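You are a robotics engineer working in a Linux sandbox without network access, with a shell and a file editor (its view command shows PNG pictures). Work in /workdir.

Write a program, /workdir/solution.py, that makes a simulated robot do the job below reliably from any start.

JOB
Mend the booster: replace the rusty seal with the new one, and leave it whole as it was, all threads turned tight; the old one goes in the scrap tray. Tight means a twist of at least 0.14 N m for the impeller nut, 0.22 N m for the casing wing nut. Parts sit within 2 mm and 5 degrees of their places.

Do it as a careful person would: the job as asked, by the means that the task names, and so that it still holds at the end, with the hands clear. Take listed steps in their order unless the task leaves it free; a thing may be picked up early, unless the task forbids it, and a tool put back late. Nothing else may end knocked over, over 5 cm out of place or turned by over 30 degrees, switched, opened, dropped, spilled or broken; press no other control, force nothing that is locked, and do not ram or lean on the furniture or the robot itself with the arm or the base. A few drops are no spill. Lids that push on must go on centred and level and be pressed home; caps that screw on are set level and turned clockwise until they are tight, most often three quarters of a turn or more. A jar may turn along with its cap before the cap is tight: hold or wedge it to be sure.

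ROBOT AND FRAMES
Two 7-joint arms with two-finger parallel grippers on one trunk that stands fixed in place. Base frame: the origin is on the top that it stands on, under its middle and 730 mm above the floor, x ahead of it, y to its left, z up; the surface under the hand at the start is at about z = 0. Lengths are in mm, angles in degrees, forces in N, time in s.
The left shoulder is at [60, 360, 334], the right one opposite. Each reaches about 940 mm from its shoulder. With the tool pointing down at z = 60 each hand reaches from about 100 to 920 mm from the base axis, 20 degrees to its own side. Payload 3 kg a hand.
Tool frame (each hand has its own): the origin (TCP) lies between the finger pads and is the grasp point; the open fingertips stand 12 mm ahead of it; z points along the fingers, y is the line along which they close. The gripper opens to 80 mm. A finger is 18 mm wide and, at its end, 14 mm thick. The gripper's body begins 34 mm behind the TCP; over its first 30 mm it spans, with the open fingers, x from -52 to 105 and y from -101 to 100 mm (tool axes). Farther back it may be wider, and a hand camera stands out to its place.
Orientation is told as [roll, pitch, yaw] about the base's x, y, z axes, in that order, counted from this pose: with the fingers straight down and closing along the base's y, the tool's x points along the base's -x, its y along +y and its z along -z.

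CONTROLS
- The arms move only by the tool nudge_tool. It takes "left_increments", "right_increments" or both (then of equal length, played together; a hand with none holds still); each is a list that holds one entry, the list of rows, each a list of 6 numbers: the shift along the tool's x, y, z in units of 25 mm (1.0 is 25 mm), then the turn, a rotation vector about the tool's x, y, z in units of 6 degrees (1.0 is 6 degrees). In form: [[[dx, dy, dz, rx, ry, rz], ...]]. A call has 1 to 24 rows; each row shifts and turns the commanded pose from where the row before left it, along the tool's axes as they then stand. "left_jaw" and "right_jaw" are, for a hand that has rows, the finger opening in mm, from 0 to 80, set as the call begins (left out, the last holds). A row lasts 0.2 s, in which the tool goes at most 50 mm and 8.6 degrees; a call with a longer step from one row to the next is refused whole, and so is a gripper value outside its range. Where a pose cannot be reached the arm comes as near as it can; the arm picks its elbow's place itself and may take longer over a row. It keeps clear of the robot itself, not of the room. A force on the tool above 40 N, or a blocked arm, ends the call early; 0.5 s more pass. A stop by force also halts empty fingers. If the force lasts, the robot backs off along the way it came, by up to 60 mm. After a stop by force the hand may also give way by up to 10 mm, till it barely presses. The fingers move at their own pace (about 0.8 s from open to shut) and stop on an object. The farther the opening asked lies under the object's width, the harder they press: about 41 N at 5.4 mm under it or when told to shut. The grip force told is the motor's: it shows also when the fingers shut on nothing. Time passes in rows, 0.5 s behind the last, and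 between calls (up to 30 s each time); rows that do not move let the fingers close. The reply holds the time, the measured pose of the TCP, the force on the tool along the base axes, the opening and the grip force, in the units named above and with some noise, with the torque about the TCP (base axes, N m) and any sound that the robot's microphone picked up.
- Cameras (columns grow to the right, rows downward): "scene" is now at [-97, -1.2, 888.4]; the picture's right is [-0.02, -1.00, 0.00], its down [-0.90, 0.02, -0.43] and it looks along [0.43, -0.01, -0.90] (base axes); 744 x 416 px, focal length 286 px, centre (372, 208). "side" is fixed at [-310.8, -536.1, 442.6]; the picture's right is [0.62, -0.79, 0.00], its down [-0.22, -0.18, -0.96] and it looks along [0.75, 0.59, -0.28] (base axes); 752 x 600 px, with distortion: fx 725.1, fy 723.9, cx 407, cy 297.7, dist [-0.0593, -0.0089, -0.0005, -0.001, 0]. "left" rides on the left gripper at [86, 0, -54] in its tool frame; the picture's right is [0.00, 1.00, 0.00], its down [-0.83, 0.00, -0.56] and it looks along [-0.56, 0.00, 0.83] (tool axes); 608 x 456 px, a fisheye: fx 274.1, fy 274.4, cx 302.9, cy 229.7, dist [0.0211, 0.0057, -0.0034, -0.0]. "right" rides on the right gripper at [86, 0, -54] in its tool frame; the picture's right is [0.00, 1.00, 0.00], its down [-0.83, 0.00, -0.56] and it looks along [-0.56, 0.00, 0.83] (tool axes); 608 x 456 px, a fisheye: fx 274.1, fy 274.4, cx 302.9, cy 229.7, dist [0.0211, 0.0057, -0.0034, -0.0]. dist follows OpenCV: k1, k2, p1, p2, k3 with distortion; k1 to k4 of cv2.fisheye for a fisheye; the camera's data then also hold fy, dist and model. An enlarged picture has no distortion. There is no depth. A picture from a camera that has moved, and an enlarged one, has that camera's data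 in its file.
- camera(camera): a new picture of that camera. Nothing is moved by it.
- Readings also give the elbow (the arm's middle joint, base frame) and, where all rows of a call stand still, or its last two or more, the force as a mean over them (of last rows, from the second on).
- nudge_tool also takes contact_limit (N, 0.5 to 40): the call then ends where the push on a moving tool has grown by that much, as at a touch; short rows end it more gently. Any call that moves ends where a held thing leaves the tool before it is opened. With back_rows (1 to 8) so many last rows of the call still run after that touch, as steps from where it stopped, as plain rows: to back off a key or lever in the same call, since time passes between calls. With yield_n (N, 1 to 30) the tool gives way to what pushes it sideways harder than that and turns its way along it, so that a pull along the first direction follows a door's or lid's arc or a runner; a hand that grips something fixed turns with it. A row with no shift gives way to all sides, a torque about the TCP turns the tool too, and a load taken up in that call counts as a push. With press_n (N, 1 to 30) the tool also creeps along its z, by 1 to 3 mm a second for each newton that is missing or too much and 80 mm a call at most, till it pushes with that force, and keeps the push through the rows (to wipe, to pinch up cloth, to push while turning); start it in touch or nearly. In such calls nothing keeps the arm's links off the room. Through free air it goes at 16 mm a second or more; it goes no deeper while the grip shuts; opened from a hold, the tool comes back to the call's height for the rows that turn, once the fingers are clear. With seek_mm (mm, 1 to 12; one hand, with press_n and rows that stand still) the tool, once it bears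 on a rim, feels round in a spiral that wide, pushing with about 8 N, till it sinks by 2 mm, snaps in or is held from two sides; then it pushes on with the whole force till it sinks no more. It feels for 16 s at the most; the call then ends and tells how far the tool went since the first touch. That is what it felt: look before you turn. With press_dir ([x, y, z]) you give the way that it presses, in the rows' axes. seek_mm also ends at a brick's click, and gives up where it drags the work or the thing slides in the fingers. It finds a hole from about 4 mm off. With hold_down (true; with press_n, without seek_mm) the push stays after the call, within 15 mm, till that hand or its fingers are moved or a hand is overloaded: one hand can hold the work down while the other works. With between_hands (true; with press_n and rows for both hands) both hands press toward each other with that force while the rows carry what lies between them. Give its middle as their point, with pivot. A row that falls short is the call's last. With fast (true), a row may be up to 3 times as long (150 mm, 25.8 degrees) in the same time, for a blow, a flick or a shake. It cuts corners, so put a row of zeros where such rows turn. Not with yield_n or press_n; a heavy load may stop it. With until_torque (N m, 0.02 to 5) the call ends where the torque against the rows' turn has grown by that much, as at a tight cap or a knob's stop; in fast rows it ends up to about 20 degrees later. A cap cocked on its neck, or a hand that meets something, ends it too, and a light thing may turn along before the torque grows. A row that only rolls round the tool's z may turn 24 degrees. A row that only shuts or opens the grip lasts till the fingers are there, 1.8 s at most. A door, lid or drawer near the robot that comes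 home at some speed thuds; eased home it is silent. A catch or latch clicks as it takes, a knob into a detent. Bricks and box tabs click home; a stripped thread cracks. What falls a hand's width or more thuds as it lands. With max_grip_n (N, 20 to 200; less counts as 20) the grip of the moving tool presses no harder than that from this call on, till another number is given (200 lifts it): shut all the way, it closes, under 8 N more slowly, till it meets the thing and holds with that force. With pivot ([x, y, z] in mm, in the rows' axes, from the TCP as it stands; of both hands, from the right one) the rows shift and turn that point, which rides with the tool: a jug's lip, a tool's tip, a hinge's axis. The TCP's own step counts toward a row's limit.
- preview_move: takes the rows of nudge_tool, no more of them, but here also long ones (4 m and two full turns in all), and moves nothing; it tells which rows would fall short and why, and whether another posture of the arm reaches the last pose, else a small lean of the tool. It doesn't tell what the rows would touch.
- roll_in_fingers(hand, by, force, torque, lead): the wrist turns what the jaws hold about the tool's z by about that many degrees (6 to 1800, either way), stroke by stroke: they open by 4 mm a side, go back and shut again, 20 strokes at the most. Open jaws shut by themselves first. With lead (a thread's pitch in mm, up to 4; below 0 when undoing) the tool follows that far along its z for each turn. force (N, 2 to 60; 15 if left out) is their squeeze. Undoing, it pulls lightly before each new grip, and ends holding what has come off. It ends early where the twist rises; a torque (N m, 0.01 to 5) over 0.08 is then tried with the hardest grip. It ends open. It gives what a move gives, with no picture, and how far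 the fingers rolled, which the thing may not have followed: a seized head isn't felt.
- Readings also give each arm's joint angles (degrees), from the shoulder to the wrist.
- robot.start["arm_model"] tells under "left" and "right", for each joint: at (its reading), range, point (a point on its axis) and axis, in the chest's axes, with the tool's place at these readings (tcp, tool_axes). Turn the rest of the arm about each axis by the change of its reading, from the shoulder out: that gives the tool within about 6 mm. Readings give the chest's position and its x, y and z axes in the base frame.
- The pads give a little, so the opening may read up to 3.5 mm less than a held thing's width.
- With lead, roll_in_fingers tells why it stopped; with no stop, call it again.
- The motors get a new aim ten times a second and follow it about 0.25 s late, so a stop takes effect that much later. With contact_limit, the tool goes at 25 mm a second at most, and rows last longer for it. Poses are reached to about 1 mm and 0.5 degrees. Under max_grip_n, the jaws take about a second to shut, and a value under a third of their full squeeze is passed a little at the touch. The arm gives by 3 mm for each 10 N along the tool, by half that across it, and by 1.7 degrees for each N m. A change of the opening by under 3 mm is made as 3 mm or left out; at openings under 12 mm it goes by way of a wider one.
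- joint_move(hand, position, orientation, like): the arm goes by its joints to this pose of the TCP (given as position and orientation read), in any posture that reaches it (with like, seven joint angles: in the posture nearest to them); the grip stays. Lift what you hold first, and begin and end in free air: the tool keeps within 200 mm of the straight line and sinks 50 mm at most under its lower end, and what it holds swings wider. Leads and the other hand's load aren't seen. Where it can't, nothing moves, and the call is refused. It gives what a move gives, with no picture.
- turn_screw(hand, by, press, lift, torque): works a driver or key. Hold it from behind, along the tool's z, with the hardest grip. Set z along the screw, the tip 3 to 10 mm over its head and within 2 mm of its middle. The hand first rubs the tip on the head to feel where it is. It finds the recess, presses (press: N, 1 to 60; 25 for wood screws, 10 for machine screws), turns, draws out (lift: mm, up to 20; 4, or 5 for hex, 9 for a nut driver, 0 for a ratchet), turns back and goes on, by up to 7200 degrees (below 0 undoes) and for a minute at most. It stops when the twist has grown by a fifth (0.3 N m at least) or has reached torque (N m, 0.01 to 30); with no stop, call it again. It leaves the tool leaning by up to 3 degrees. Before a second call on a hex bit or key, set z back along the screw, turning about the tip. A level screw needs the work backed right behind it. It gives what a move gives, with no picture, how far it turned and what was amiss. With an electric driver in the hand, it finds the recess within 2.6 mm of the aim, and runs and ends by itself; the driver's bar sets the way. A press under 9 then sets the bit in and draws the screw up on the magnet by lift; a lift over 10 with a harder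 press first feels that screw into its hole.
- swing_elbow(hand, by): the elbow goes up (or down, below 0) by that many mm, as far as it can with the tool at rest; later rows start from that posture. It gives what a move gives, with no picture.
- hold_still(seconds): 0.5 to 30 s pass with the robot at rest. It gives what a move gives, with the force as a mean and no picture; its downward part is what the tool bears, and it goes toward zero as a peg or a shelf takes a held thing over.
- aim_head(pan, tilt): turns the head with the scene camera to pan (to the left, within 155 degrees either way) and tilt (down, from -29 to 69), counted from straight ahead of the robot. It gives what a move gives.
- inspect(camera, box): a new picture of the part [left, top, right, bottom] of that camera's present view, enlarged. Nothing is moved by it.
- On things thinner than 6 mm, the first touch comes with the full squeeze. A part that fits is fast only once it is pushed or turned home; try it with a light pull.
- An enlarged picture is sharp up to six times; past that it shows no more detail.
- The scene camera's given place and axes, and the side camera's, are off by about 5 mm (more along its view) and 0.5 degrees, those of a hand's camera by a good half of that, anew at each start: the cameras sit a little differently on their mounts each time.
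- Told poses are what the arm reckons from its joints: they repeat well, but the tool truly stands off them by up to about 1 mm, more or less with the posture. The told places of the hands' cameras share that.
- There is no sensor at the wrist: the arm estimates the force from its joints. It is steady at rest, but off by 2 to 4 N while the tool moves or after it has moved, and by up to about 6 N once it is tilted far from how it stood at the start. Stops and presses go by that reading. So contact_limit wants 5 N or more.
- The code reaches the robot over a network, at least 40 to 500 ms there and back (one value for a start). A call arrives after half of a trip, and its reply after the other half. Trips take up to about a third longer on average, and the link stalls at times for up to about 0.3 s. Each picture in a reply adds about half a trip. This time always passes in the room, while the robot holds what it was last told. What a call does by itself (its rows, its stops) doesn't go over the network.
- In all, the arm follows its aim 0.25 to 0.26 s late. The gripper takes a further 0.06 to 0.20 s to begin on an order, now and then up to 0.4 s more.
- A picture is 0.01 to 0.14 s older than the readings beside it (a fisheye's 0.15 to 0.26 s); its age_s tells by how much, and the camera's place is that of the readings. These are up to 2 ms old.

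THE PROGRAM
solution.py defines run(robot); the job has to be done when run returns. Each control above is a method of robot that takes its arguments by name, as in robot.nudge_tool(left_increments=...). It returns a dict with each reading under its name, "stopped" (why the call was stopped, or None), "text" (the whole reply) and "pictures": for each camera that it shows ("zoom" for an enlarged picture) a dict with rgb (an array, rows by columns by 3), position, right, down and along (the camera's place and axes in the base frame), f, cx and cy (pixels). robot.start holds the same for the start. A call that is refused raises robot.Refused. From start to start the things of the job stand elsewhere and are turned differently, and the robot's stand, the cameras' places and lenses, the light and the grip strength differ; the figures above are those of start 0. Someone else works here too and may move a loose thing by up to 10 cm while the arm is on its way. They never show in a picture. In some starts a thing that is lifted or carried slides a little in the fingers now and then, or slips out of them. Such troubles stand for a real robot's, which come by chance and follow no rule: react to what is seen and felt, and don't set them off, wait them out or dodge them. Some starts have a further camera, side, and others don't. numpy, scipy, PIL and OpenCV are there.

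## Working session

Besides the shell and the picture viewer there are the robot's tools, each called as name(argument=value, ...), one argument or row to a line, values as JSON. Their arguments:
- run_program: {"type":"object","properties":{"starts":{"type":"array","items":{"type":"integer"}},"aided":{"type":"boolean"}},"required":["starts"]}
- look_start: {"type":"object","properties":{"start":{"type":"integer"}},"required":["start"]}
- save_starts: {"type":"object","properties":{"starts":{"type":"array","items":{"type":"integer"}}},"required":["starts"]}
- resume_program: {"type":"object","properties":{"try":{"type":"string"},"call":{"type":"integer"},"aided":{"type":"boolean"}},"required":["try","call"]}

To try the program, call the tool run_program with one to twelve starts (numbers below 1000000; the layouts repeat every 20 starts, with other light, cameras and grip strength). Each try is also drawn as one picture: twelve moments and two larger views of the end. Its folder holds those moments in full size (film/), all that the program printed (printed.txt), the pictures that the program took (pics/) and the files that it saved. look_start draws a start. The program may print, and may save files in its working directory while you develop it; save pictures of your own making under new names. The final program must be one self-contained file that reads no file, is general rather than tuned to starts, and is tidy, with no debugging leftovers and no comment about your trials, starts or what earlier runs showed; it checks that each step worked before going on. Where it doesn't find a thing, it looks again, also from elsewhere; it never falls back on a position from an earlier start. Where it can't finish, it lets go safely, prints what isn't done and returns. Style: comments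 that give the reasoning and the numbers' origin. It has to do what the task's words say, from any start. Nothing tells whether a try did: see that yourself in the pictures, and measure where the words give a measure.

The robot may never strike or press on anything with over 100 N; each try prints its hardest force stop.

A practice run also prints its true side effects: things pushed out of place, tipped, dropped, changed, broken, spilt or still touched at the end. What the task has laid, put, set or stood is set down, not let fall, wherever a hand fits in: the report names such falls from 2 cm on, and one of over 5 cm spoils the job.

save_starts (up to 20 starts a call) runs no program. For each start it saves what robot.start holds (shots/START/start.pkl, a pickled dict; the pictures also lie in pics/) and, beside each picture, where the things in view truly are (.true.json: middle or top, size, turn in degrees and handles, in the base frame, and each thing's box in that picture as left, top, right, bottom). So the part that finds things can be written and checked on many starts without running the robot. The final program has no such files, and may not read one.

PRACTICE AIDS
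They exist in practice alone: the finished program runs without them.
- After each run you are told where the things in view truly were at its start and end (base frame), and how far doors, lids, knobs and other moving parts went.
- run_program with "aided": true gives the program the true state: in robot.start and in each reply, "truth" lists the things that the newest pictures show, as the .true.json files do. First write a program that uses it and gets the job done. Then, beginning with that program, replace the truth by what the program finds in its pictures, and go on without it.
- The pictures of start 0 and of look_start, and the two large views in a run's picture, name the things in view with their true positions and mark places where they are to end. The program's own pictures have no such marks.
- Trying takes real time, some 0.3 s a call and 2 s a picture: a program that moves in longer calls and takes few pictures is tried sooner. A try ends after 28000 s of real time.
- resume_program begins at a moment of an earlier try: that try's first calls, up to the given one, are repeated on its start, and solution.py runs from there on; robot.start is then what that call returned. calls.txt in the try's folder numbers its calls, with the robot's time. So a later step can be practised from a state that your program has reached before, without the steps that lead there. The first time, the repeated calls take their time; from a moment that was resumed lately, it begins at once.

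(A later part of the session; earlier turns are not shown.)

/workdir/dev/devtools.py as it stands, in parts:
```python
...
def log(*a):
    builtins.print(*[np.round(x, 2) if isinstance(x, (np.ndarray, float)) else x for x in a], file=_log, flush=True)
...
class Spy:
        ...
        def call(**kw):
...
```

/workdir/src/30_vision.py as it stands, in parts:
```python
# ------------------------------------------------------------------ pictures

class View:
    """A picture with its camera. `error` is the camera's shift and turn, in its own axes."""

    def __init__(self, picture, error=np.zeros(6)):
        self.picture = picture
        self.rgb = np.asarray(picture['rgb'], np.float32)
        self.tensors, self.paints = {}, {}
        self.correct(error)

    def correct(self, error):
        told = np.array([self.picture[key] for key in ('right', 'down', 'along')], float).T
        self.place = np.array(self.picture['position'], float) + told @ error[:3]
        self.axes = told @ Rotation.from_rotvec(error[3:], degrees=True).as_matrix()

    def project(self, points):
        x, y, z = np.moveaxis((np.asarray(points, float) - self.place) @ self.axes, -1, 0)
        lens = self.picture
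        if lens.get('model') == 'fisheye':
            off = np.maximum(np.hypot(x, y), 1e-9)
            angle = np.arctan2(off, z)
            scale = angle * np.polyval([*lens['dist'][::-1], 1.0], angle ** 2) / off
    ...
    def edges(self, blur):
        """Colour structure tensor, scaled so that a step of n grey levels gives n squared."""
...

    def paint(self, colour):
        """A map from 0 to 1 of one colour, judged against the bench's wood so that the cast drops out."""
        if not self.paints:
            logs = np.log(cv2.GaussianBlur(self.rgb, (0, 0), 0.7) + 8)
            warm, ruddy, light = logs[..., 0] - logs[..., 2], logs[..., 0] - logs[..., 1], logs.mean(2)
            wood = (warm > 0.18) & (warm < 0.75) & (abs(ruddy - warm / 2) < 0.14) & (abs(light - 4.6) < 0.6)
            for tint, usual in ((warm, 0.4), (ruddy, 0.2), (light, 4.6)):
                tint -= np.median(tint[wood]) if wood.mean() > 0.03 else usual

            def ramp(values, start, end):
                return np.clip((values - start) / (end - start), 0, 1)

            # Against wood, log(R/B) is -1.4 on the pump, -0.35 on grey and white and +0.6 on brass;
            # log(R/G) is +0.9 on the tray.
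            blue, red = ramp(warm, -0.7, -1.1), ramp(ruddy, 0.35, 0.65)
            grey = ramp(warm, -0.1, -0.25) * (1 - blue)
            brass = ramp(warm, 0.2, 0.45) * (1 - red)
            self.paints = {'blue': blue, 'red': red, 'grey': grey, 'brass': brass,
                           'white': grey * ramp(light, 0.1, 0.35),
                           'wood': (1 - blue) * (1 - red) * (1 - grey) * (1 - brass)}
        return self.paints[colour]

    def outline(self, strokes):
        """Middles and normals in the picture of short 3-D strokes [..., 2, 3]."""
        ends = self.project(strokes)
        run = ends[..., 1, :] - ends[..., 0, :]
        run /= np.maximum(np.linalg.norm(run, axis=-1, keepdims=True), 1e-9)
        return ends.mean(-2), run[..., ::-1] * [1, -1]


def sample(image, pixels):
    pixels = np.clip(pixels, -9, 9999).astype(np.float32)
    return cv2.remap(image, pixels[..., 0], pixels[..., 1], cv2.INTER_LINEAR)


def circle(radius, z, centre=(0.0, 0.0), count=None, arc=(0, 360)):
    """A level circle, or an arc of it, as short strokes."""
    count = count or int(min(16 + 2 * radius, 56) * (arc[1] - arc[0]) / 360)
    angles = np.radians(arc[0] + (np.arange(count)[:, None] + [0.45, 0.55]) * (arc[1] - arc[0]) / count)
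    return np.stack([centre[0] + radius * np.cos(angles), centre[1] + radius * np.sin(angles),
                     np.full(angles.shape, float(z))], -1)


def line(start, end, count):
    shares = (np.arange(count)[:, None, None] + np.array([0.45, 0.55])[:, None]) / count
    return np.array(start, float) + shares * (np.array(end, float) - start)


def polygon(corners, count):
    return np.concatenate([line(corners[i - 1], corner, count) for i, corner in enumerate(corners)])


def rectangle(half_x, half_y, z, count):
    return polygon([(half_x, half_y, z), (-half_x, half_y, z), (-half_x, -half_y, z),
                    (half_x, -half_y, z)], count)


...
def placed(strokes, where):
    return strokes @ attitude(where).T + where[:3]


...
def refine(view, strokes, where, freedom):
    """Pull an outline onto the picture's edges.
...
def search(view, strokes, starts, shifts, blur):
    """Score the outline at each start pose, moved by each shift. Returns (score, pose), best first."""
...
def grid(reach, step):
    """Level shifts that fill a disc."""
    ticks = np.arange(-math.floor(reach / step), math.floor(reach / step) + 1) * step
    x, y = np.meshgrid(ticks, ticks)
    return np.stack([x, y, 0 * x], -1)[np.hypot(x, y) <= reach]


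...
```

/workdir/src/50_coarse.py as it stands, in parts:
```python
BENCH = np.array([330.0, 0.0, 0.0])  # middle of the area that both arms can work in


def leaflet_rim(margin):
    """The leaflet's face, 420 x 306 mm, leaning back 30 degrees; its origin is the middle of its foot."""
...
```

View /tmp/m1.png

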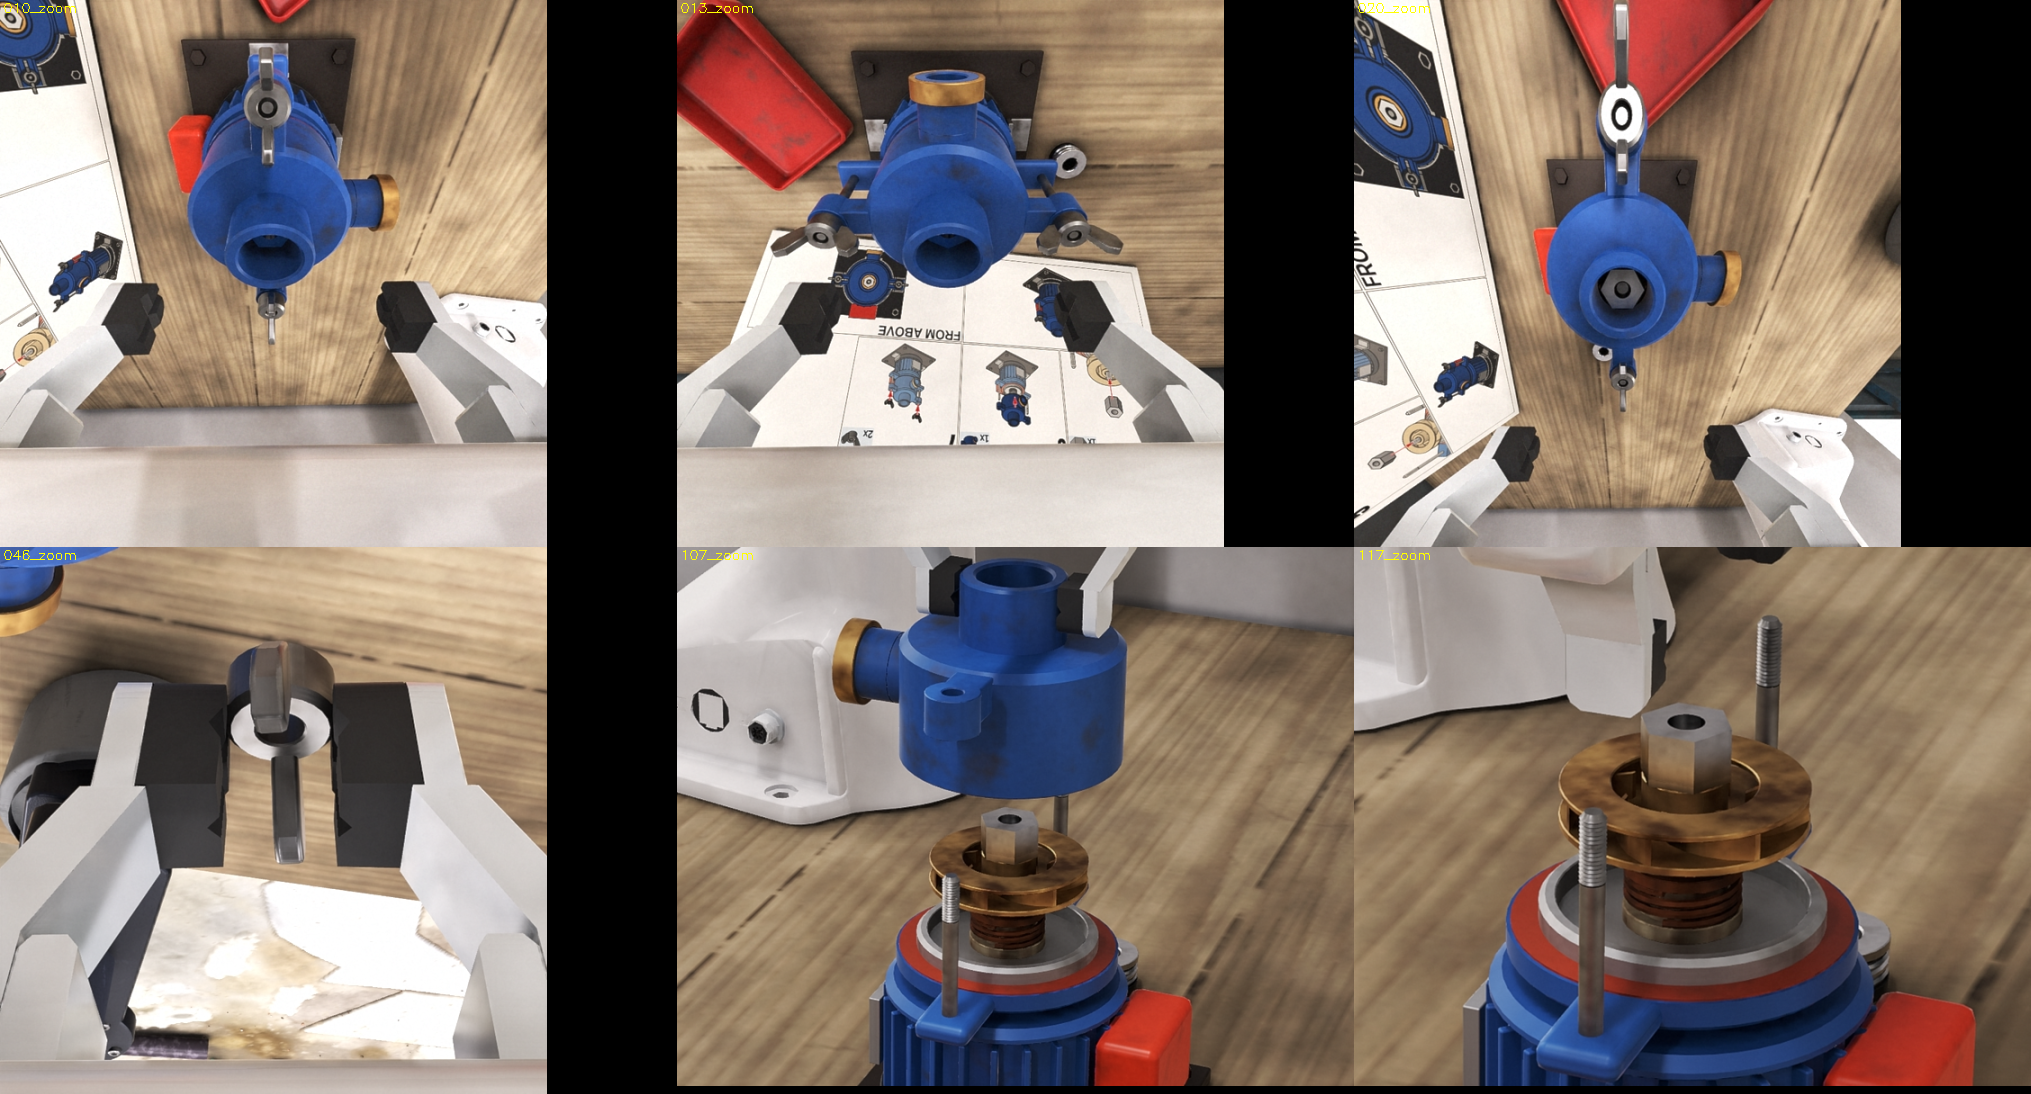

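```bash
cd /workdir && cat > src/10_head.py <<'E'
"""Replace the rusty shaft seal of the booster pump.

The leaflet shows the stack on the upright motor: seal, spacer, impeller and impeller nut on the
shaft, and the casing over them, held by two wing nuts. The pump is fixed to the bench, so the right
arm does all the work and the left one keeps out of its way.

Lengths are in mm, angles in degrees, forces in N and torques in N m, in the base frame unless said
otherwise. A hand's pose is [x, y, z, yaw, lean]. A thing's `where` is [x, y, z, yaw, tilt about x,
tilt about y], taken at the middle of its foot. The parts' sizes were measured in enlarged pictures.
"""
import math
from dataclasses import dataclass
from typing import Callable

import cv2
import numpy as np
from scipy.optimize import least_squares
from scipy.spatial.transform import Rotation


class Trouble(Exception):
    """A step can't be finished."""


def spin(degrees):
    """Rotation about the vertical."""
    c, s = math.cos(math.radians(degrees)), math.sin(math.radians(degrees))
    return np.array([[c, -s, 0.0], [s, c, 0.0], [0.0, 0.0, 1.0]])


def wrap(degrees, period=360.0):
    """The equivalent angle that lies nearest to zero."""
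    return (degrees + period / 2) % period - period / 2


def gap(a, b):
    """Distance seen from above."""
    return math.hypot(a[0] - b[0], a[1] - b[1])


def bearing(origin, point):
    return math.degrees(math.atan2(point[1] - origin[1], point[0] - origin[0]))


def upright(point, z=0.0, yaw=0.0):
    return np.array([point[0], point[1], z, yaw, 0.0, 0.0])


E
cat > src/20_arm.py <<'E'
# ------------------------------------------------------------------ the arms

DOWN = np.diag([-1.0, 1.0, -1.0])  # tool axes at roll = pitch = yaw = 0
FINGERTIP = 12.4  # the fingertips' lead over the TCP
TRAVEL = 215.0  # TCP height at which the casing, 62 below it, passes 18 over the studs
STILL = [[0.0] * 6]  # a row that doesn't move


def tool_axes(yaw, lean=0.0):
    """Tool axes as columns. A positive lean moves the wrist toward the camera's side."""
    return spin(yaw) @ DOWN @ Rotation.from_euler('y', -lean, degrees=True).as_matrix()


def pose(point, z, yaw, lean=0.0):
    return np.array([point[0], point[1], z, yaw, lean], float)


def backed(target, distance):
    """The pose drawn back along its own fingers."""
    return target - np.append(tool_axes(*target[3:])[:, 2] * distance, [0, 0])


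def aloft(target):
    """The pose drawn back to the travelling height."""
    return backed(target, max(TRAVEL - target[2], 0) / math.cos(math.radians(target[4])))


def between(start, targets, step, turn):
    """Poses from `start` through the targets, at most `step` mm and `turn` degrees apart."""
    poses = []
    for target in targets:
        change = target - start
        count = math.ceil(max(np.linalg.norm(change[:3]) / step, np.linalg.norm(change[3:]) / turn))
        poses += [start + change * (i + 1) / count for i in range(count)]
        start = target
    return poses or [start]


class Arm:
    """One arm. Rows are relative to a commanded pose that can't be read, so it is tracked in `aim`."""

    def __init__(self, robot, side):
        self.robot, self.side = robot, side
        self.shoulder = np.array(robot.start['arm_model'][side]['point'][0][:2])
        self.aim = np.zeros(5)
        self.read(robot.start)
        self.rebase()

    def read(self, reply):
        self.position = np.array(reply[self.side + '_position'], float)
        angles = reply[self.side + '_orientation']
        self.axes = Rotation.from_euler('xyz', angles, degrees=True).as_matrix() @ DOWN
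        self.force = np.array(reply[self.side + '_ft_force'], float)
        self.twist = reply[self.side + '_moment'][2]
        self.opening = reply[self.side + '_opening']
        self.elbow = np.array(reply[self.side + '_elbow'], float)
        self.stop = reply['stopped'] or ''

    def measured(self):
        closing = self.axes[:, 1]
        yaw = math.degrees(math.atan2(-closing[0], closing[1]))
        yaw = self.aim[3] + wrap(yaw - self.aim[3])  # yaw counts on past 180, as the wrist does
        return np.array([*self.position, yaw, -math.degrees(math.asin(self.axes[2, 0]))])

    def rebase(self):
        """Take the measured pose for the commanded one: true in free air and after a stop."""
        self.aim, self.aim_axes = self.measured(), self.axes

    def middle_yaw(self, point):
        """The hand's yaw over a point when the last joint is mid-range; it has 164 either way."""
        return bearing(self.shoulder, point) + 45

    def rows(self, poses):
        rows, axes, place = [], self.aim_axes, self.aim[:3]
        for there in poses:
            turned = tool_axes(*there[3:])
            turn = Rotation.from_matrix(axes.T @ turned).as_rotvec(degrees=True)
            rows.append([*(axes.T @ (there[:3] - place) / 25), *(turn / 6)])
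            axes, place = turned, there[:3]
        return np.array(rows).tolist()

    def play(self, rows, jaw=None, **options):
        """Send rows, 24 to a call. False if they were cut short."""
        if jaw is not None:
            options[self.side + '_jaw'] = float(np.clip(jaw, 0, 80))
        for i in range(0, len(rows), 24):
            options[self.side + '_increments'] = [rows[i:i + 24]]
            reply = self.robot.nudge_tool(**options)
            self.read(reply)
            if 'out of reach' in reply['text'] and not self.stop:
                self.stop = 'out of reach'
            if self.stop:
                self.rebase()
                return False
        return True

    def go(self, *targets, step=40.0, rest=0, jaw=None, **options):
        """Move through the poses and stand for `rest` rows. False if stopped on the way."""
        rows = self.rows(between(self.aim, targets, step, 7.5))  # a row may turn by 8.6
        arrived = self.play(rows + STILL * rest, jaw, **options)
        if arrived:
            self.aim, self.aim_axes = targets[-1].copy(), tool_axes(*targets[-1][3:])
        return arrived

    def twirl(self, *moves, jaw=None, **options):
        """Moves (rows, turn, rise) along the fingers' own axis, about which a row may turn by 24."""
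        rows = [[0.0, 0.0, -rise / count / 25, 0.0, 0.0, -turn / count / 6]
                for count, turn, rise in moves for _ in range(count)]
        arrived = self.play(np.array(rows).tolist(), jaw, **options)
        if arrived:
            _, turn, rise = np.sum(moves, axis=0)
            self.aim = self.aim + [*(-rise * self.aim_axes[:, 2]), turn, 0]
            self.aim_axes = self.aim_axes @ spin(-turn)
        return arrived

    def settle(self, target):
        """Go to a near pose in free air and take out the tracking's drift."""
        for _ in range(3):
            if not self.go(target, step=10, rest=1):
                return False
            error = self.position - target[:3]
            self.aim[:3] += 0.7 * error  # the rest is the arm's own scatter, some 0.3 mm
            if np.abs(error).max() < 0.35:
                break
        return True

    def raised(self, rise):
        return self.aim + [0, 0, rise, 0, 0]

    def jaws(self, opening):
        self.play(STILL, opening)

    def can_reach(self, *targets):
        """The robot's own verdict on a way; it knows its joints, its trunk and the other arm."""
        poses = between(self.aim, targets, 10, 3)
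        poses = [poses[round(i)] for i in np.linspace(len(poses) - 1, 0, 24, endpoint=False)[::-1]]
        reply = self.robot.preview_move(**{self.side + '_increments': [self.rows(poses)]})
        return 'every row is in reach' in reply['text']


E
python3 - <<'E'
import re
s=open('/workdir/src/30_vision.py').read()
old=s[s.index('class View:'):s.index('    def correct(self')]
s=s.replace(old,'''class View:
    """A picture with its camera.

    `error` is the camera's shift and turn in its own axes, `wood` the bench's tint in that camera.
    """

    def __init__(self, picture, error=np.zeros(6), wood=None):
        self.picture, self.wood = picture, wood
        self.rgb = np.asarray(picture['rgb'], np.float32)
        self.tensors, self.paints = {}, {}
        self.correct(error)

''')
old=s[s.index('    def paint(self'):s.index('            def ramp')]
s=s.replace(old,'''    def tints(self):
        """log(R/B), log(R/G) and log brightness: shade changes only the last."""
        logs = np.log(cv2.GaussianBlur(self.rgb, (0, 0), 0.7) + 8)
        return np.dstack([logs[..., 0] - logs[..., 2], logs[..., 0] - logs[..., 1], logs.mean(2)])

    def learn_wood(self):
        """Take the wood's tint from a wide view, in which most of the bench is bare."""
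        pixels = self.project(BENCH + grid(330, 10))
        pixels = pixels[((pixels > 0) & (pixels < self.rgb.shape[1::-1])).all(1)]
        tints = sample(self.tints(), pixels[None])[0]
        self.wood = np.median(tints[tints[:, 0] > np.percentile(tints[:, 0], 40)], axis=0)

    def paint(self, colour):
        """A map from 0 to 1 of one colour, judged against the wood so that the cast drops out."""
        if not self.paints:
            warm, ruddy, light = np.moveaxis(self.tints() - self.wood, -1, 0)

''')
s=s.replace('''# ------------------------------------------------------------------ pictures
''','''# ------------------------------------------------------------------ pictures

BENCH = np.array([330.0, 0.0, 0.0])  # middle of the area that both arms can work in

''')
s+='''class HandCamera:
    """The camera on a hand, with what has been learnt about it."""

    def __init__(self, robot, arm):
        self.robot, self.arm = robot, arm
        self.lens = robot.start['pictures'][arm.side]
        self.mount = {key: arm.axes.T @ self.lens[key] for key in ('right', 'down', 'along')}
        self.offset = arm.axes.T @ (self.lens['position'] - arm.position)
        self.error, self.wood = np.zeros(6), None

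    def learn_wood(self):
        view = View(self.robot.camera(camera=self.arm.side)['pictures'][self.arm.side])
        view.learn_wood()
        self.wood = view.wood

    def look(self, point, radius):
        """An enlarged picture of what lies within `radius` of a point."""
        now = {key: self.arm.axes @ axis for key, axis in self.mount.items()}
        now['position'] = self.arm.position + self.arm.axes @ self.offset
        whole = View({**self.lens, **now}, self.error, self.wood)
        return enlarge(self.robot, self.arm.side, whole, point, radius, self.error)


def enlarge(robot, camera, whole, point, radius, error=np.zeros(6)):
    size = np.array(whole.rgb.shape[1::-1], float)
    half = min(whole.picture['f'] * radius / np.linalg.norm(point[:3] - whole.place), size[1] / 2)
    middle = np.clip(whole.project(point[:3]), half, size - half)
    reply = robot.inspect(camera=camera, box=np.append(middle - half, middle + half).tolist())
    return View(reply['pictures']['zoom'], error, whole.wood)


'''
open('/workdir/src/30_vision.py','w').write(s)
s=open('/workdir/src/50_coarse.py').read()
s=s.replace("BENCH = np.array([330.0, 0.0, 0.0])  # middle of the area that both arms can work in\n\n\n","# ------------------------------------------------------------------ the big things\n\n")
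open('/workdir/src/50_coarse.py','w').write(s)
E
cat > src/40_parts.py <<'E'
# ------------------------------------------------------------------ the parts
# An outline is given the camera's bearing, because only the near half of a foot shows.

STUD = 58.0  # from the shaft to each stud, along the pump's y
STUD_TOP, SHAFT_TOP = 135.0, 128.7


def near_arc(radius, z, facing):
    return circle(radius, z, arc=(facing - 60, facing + 60))


def seal_outline(facing):
    return np.concatenate([circle(13.7, 16), circle(6.4, 16), near_arc(14, 0, facing)])


def spacer_outline(facing):
    return np.concatenate([circle(10.8, 9), circle(6.4, 9), near_arc(11, 0, facing)])


def impeller_outline(facing):
    return np.concatenate([circle(29, 12), circle(17, 12), circle(10, 12), circle(5.3, 12),
                           near_arc(29, 0, facing)])


def hex_outline(facing):
    corners = np.array([spin(angle) @ [10.97, 0, 0] for angle in range(0, 360, 60)])  # 19 across flats
    strokes = [polygon(corners + [0, 0, 13], 6), circle(4.2, 13)]
    for i, corner in enumerate(corners):
        if abs(wrap(60 * i - 30 - facing)) < 61:
            strokes.append(line(corners[i - 1], corner, 5))
    return np.concatenate(strokes)


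def wing_outline(facing):
    strokes = [circle(3.4, 8.5), near_arc(8, 0, facing)]
    for turn in (0, 180):
        half = [circle(8, 7.7, arc=(25, 155)), circle(6.8, 9, arc=(25, 155))]
        for side in (-2, 2):
            half += [line((8, side, 14), (13, side, 19), 4), line((13, side, 19), (17, side, 19), 4)]
        strokes.append(np.concatenate(half) @ spin(turn).T)
    return np.concatenate(strokes)


def casing_top():
    """The inlet pipe's rim and the shoulder of the body."""
    return np.concatenate([circle(14.25, 68.3), circle(18, 68), circle(36.9, 45.15), circle(39.9, 41.75)])


def casing_outline(facing):
    strokes = [casing_top()]
    for side in (-1, 1):
        lug, outward = (0, side * STUD), 90 * side
        strokes += [circle(3.5, 45, lug), circle(9.5, 45, lug, arc=(outward - 110, outward + 110))]
    return np.concatenate(strokes)


def closed_pump():
    """The casing and the hubs of both wing nuts, whichever way their wings stand."""
    hubs = [circle(radius, z, (0, side)) for side in (-STUD, STUD)
            for radius, z in ((3.4, 135.5), (6.8, 136), (8, 134.7))]
    return np.concatenate([casing_top() + [0, 0, 82]] + hubs)


@dataclass(eq=False)
class Part:
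    name: str
    outline: Callable
    colour: str
    radius: float  # of its footprint
    height: float
    seat: float  # height of its foot on the pump
    grip: float  # of the TCP over its foot; on the bench the fingertips need 12.4 of that
    width: float  # what the opening reads with it in the fingers
    jaw: float  # the opening with which the fingers pass it
    period: float = 0.0  # the hand's yaw for a grip recurs at this angle; 0 if it is round
    side: float = 0.0  # of its seat, along the pump's y
    pitch: float = 0.0
    tight: float = 0.0
    where: np.ndarray = None  # None while it is in the hand or not yet found


def wing_nut(name, side):
    return Part(name, wing_outline, 'grey', radius=19, height=19.5, seat=127, grip=14.5, width=14.4,
                jaw=28, period=180, side=side, pitch=1.0, tight=0.22)


def seal(name, colour, grip):
    return Part(name, seal_outline, colour, radius=14, height=16, seat=82, grip=grip, width=26.8, jaw=42)


def make_parts():
    """The pump's parts in the order in which they come off, and then the new seal."""
    return [
        wing_nut('left wing nut', STUD),
        wing_nut('right wing nut', -STUD),
        Part('casing', casing_outline, 'blue', radius=69, height=68, seat=82, grip=62, width=37.6,
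             jaw=54, period=180),
        Part('impeller nut', hex_outline, 'grey', radius=11, height=13, seat=119, grip=14.5, width=18.2,
             jaw=30, period=60, pitch=1.25, tight=0.14),
        Part('impeller', impeller_outline, 'brass', radius=29, height=12, seat=107, grip=14.5,
             width=57.4, jaw=74),
        Part('spacer', spacer_outline, 'grey', radius=11, height=9, seat=98, grip=14, width=20.9, jaw=34),
        seal('rusty seal', 'red', grip=20),  # any lower, and the camera's bracket meets a stud
        seal('new seal', 'grey', grip=15)]


def outline_at(view, part, where):
    return part.outline(bearing(where, view.place) - where[3])


def fit(view, part, guess, reach, turn=0.0, rise=0.1):
    """Find an upright part within `reach` mm and `turn` degrees of a guess.

    Returns its pose and the share of its outline that lies on edges.
    """
    step = max(0.5, reach / 60)
    yaw_step = math.degrees(max(1.5 * step, 1.5) / part.radius)  # the rim moves by 1.5 grid steps
    turns = math.floor(turn / yaw_step) if part.period else 0
    ranked = []
    for yaw in guess[3] + yaw_step * np.arange(-turns, turns + 1):
        start = upright(guess, guess[2], yaw)
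        ranked += search(view, outline_at(view, part, start), [start], grid(reach, step), 0.8 * step)
    best = max(ranked, key=lambda entry: entry[0])[1]
    freedom = np.diag([2, 2, rise, 5 if part.period else 0, 0, 0])[:4]
    return refine(view, outline_at(view, part, best), best, freedom)


E
cat > src/60_bench.py <<'E'
# ------------------------------------------------------------------ keeping clear

def hand_boxes(opening):
    """The hand as boxes [middle, half size] in tool axes: fingers, shanks, body, camera, wrist."""
    half = opening / 2
    return np.array([[(0, 0, 2), (9.5, half + 14.5, 10.4)], [(0, 0, -21), (11, half + 27, 13)],
                     [(0, 0, -67), (52, 101, 33)], [(79, 0, -62), (26, 16, 26)],
                     [(0, 0, -155), (62, 62, 55)]])


def balls(strokes, radius):
    points = strokes.mean(1)
    return np.column_stack([points, np.full(len(points), radius)])


def moved(cloud, where):
    return np.column_stack([placed(cloud[:, :3], where), cloud[:, 3]])


def motor_cloud():
    """Base plate, motor, terminal box, lugs, studs and shaft, as balls [x, y, z, radius]."""
    cloud = [balls(rectangle(58, 58, 5, 10), 6), balls(line((0, 0, 82), (0, 0, SHAFT_TOP - 6), 6), 6)]
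    cloud += [balls(circle(37, z, count=24), 10) for z in (15, 30, 45, 60, 75)]
    cloud += [balls(line((58, -14, z), (58, 14, z), 3), 14) for z in (35, 55)]
    for side in (-STUD, STUD):
        cloud += [balls(line((0, 0.7 * side, 72), (0, 1.1 * side, 72), 3), 11),
                  balls(line((0, side, 80), (0, side, STUD_TOP), 10), 4)]
    return np.concatenate(cloud)


def part_cloud(part):
    if part.radius < 40:
        return np.concatenate([balls(circle(part.radius - 4, z, count=12), 4) for z in (4, part.height - 4)])
    return np.concatenate([balls(circle(31, z, count=20), 10) for z in (10, 35)] + [  # the casing
        balls(circle(11, 60, count=8), 9), balls(line((0, -65, 37), (0, 65, 37), 10), 11),
        balls(line((-30, 0, 29), (-55, 0, 29), 3), 17)])


def leaflet_cloud():
    """Its face and the prop behind; the balls' size covers the head camera's error as well."""
    return np.concatenate([balls(line((x, -210, z), (x, 210, z), 28), 14) for z in range(0, 266, 15)
                           for x in (0.577 * z, 193 - 0.15 * z)])


class Bench:
    """What stands where, and how near the hand would come to it."""

    def __init__(self, parts, shoulder):
        self.parts, self.shoulder = parts, shoulder
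        self.pump = self.tray = self.leaflet = None
        # The head's post and the feet of both arms.
        self.robot = np.concatenate([balls(line((0, 0, 0), (0, 0, 600), 20), 45)] + [
            balls(line((shoulder[0], y, 0), (shoulder[0], y, 330), 10), 85) for y in (shoulder[1], -shoulder[1])])

    def cloud(self, ignore=None):
        clouds = [self.robot, moved(motor_cloud(), self.pump), moved(leaflet_cloud(), self.leaflet)]
        clouds += [moved(balls(rectangle(52, 42, z, 10), 6), self.tray) for z in (6, 21)]
        clouds += [moved(part_cloud(part), part.where) for part in self.parts
                   if part.where is not None and part is not ignore]
        return np.concatenate(clouds)

    def clearance(self, poses, opening, cloud):
        """The least distance between the hand and anything else over these poses."""
        boxes, least = hand_boxes(opening), np.inf
        for there in poses:
            axes = tool_axes(*there[3:])
            outside = np.abs(((cloud[:, :3] - there[:3]) @ axes)[:, None] - boxes[:, 0]) - boxes[:, 1]
            distances = np.linalg.norm(np.maximum(outside, 0), axis=2).min(1)
            # The wrist's last bend is a ball of 75, 207 behind the TCP and 88 toward the shoulder.
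            bend = there[:3] - 207 * axes[:, 2] + spin(bearing(there, self.shoulder)) @ [88, 0, 0]
            distances = np.minimum(distances, np.linalg.norm(cloud[:, :3] - bend, axis=1) - 75)
            least = min(least, (distances - cloud[:, 3]).min())
        return least

    def room(self, point, cloud):
        """The distance, seen from above, to the nearest thing."""
        return (np.linalg.norm(cloud[:, :2] - point[:2], axis=1) - cloud[:, 3]).min()


E
grep -n "" src/50_coarse.py | head -5; grep -h "preview" runs/010_start4/log.txt | cut -c1-260 | head -8; grep -h "touch\|contact" runs/009_start9/log.txt | cut -c1-260 | head -12
```

```text
1:# ------------------------------------------------------------------ the big things
2:
3:def leaflet_rim(margin):
4:    """The leaflet's face, 420 x 306 mm, leaning back 30 degrees; its origin is the middle of its foot."""
5:    slope = np.array([0.5, 0.0, 0.866])
  #30 preview right hand would fall short: row 2, 3, 4, 5, 6, 7, 8, 9, 10, 11, 12, 13, 14, 15, 16, 17, 18, 19, 20, 21, 22 (row 2: the arm would meet the other arm; short by 5.0 mm and 9.0 degrees; no clear posture reaches the last pose from here)
  #31 preview right hand would fall short: row 2, 3, 4, 5, 6, 7, 8, 9, 10, 11, 12, 13, 14, 15, 16, 17, 18, 19, 20, 21, 22 (row 2: the arm would meet the other arm; short by 4.0 mm and 7.0 degrees; no clear posture reaches the last pose from here)
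  #32 preview right hand would fall short: row 1, 2, 3, 4, 5, 6, 7, 8 (row 1: the arm would meet the other arm; short by 5.0 mm and 4.0 degrees; no clear posture reaches the last pose from here)
  #33 preview right hand would fall short: row 1, 2, 3, 4, 5, 6, 7, 8 (row 1: the arm would meet the other arm; short by 3.0 mm and 3.0 degrees; no clear posture reaches the last pose from here)
  #34 preview right hand would fall short: row 1, 2, 3, 4, 5, 6, 7, 8 (row 1: the arm would meet the other arm; short by 6.0 mm and 1.0 degrees; no clear posture reaches the last pose from here)
  #35 preview right hand would fall short: row 1, 2, 3, 4, 5, 6, 7, 8 (row 1: the arm would meet the other arm; short by 5.0 mm and 3.0 degrees; no clear posture reaches the last pose from here; it does with the tool turned by [1.0, 14.0, 4.0] degrees about th
  #36 preview right hand would fall short: row 1, 2, 3, 4, 5, 6, 7, 8 (row 1: the arm would meet the other arm; short by 6.0 mm and 6.0 degrees; no clear posture reaches the last pose from here)
  #37 preview right hand would fall short: row 1, 2, 3, 4, 5, 6 (row 1: the arm would meet the other arm; short by 5.0 mm and 6.0 degrees; no clear posture reaches the last pose from here)
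```

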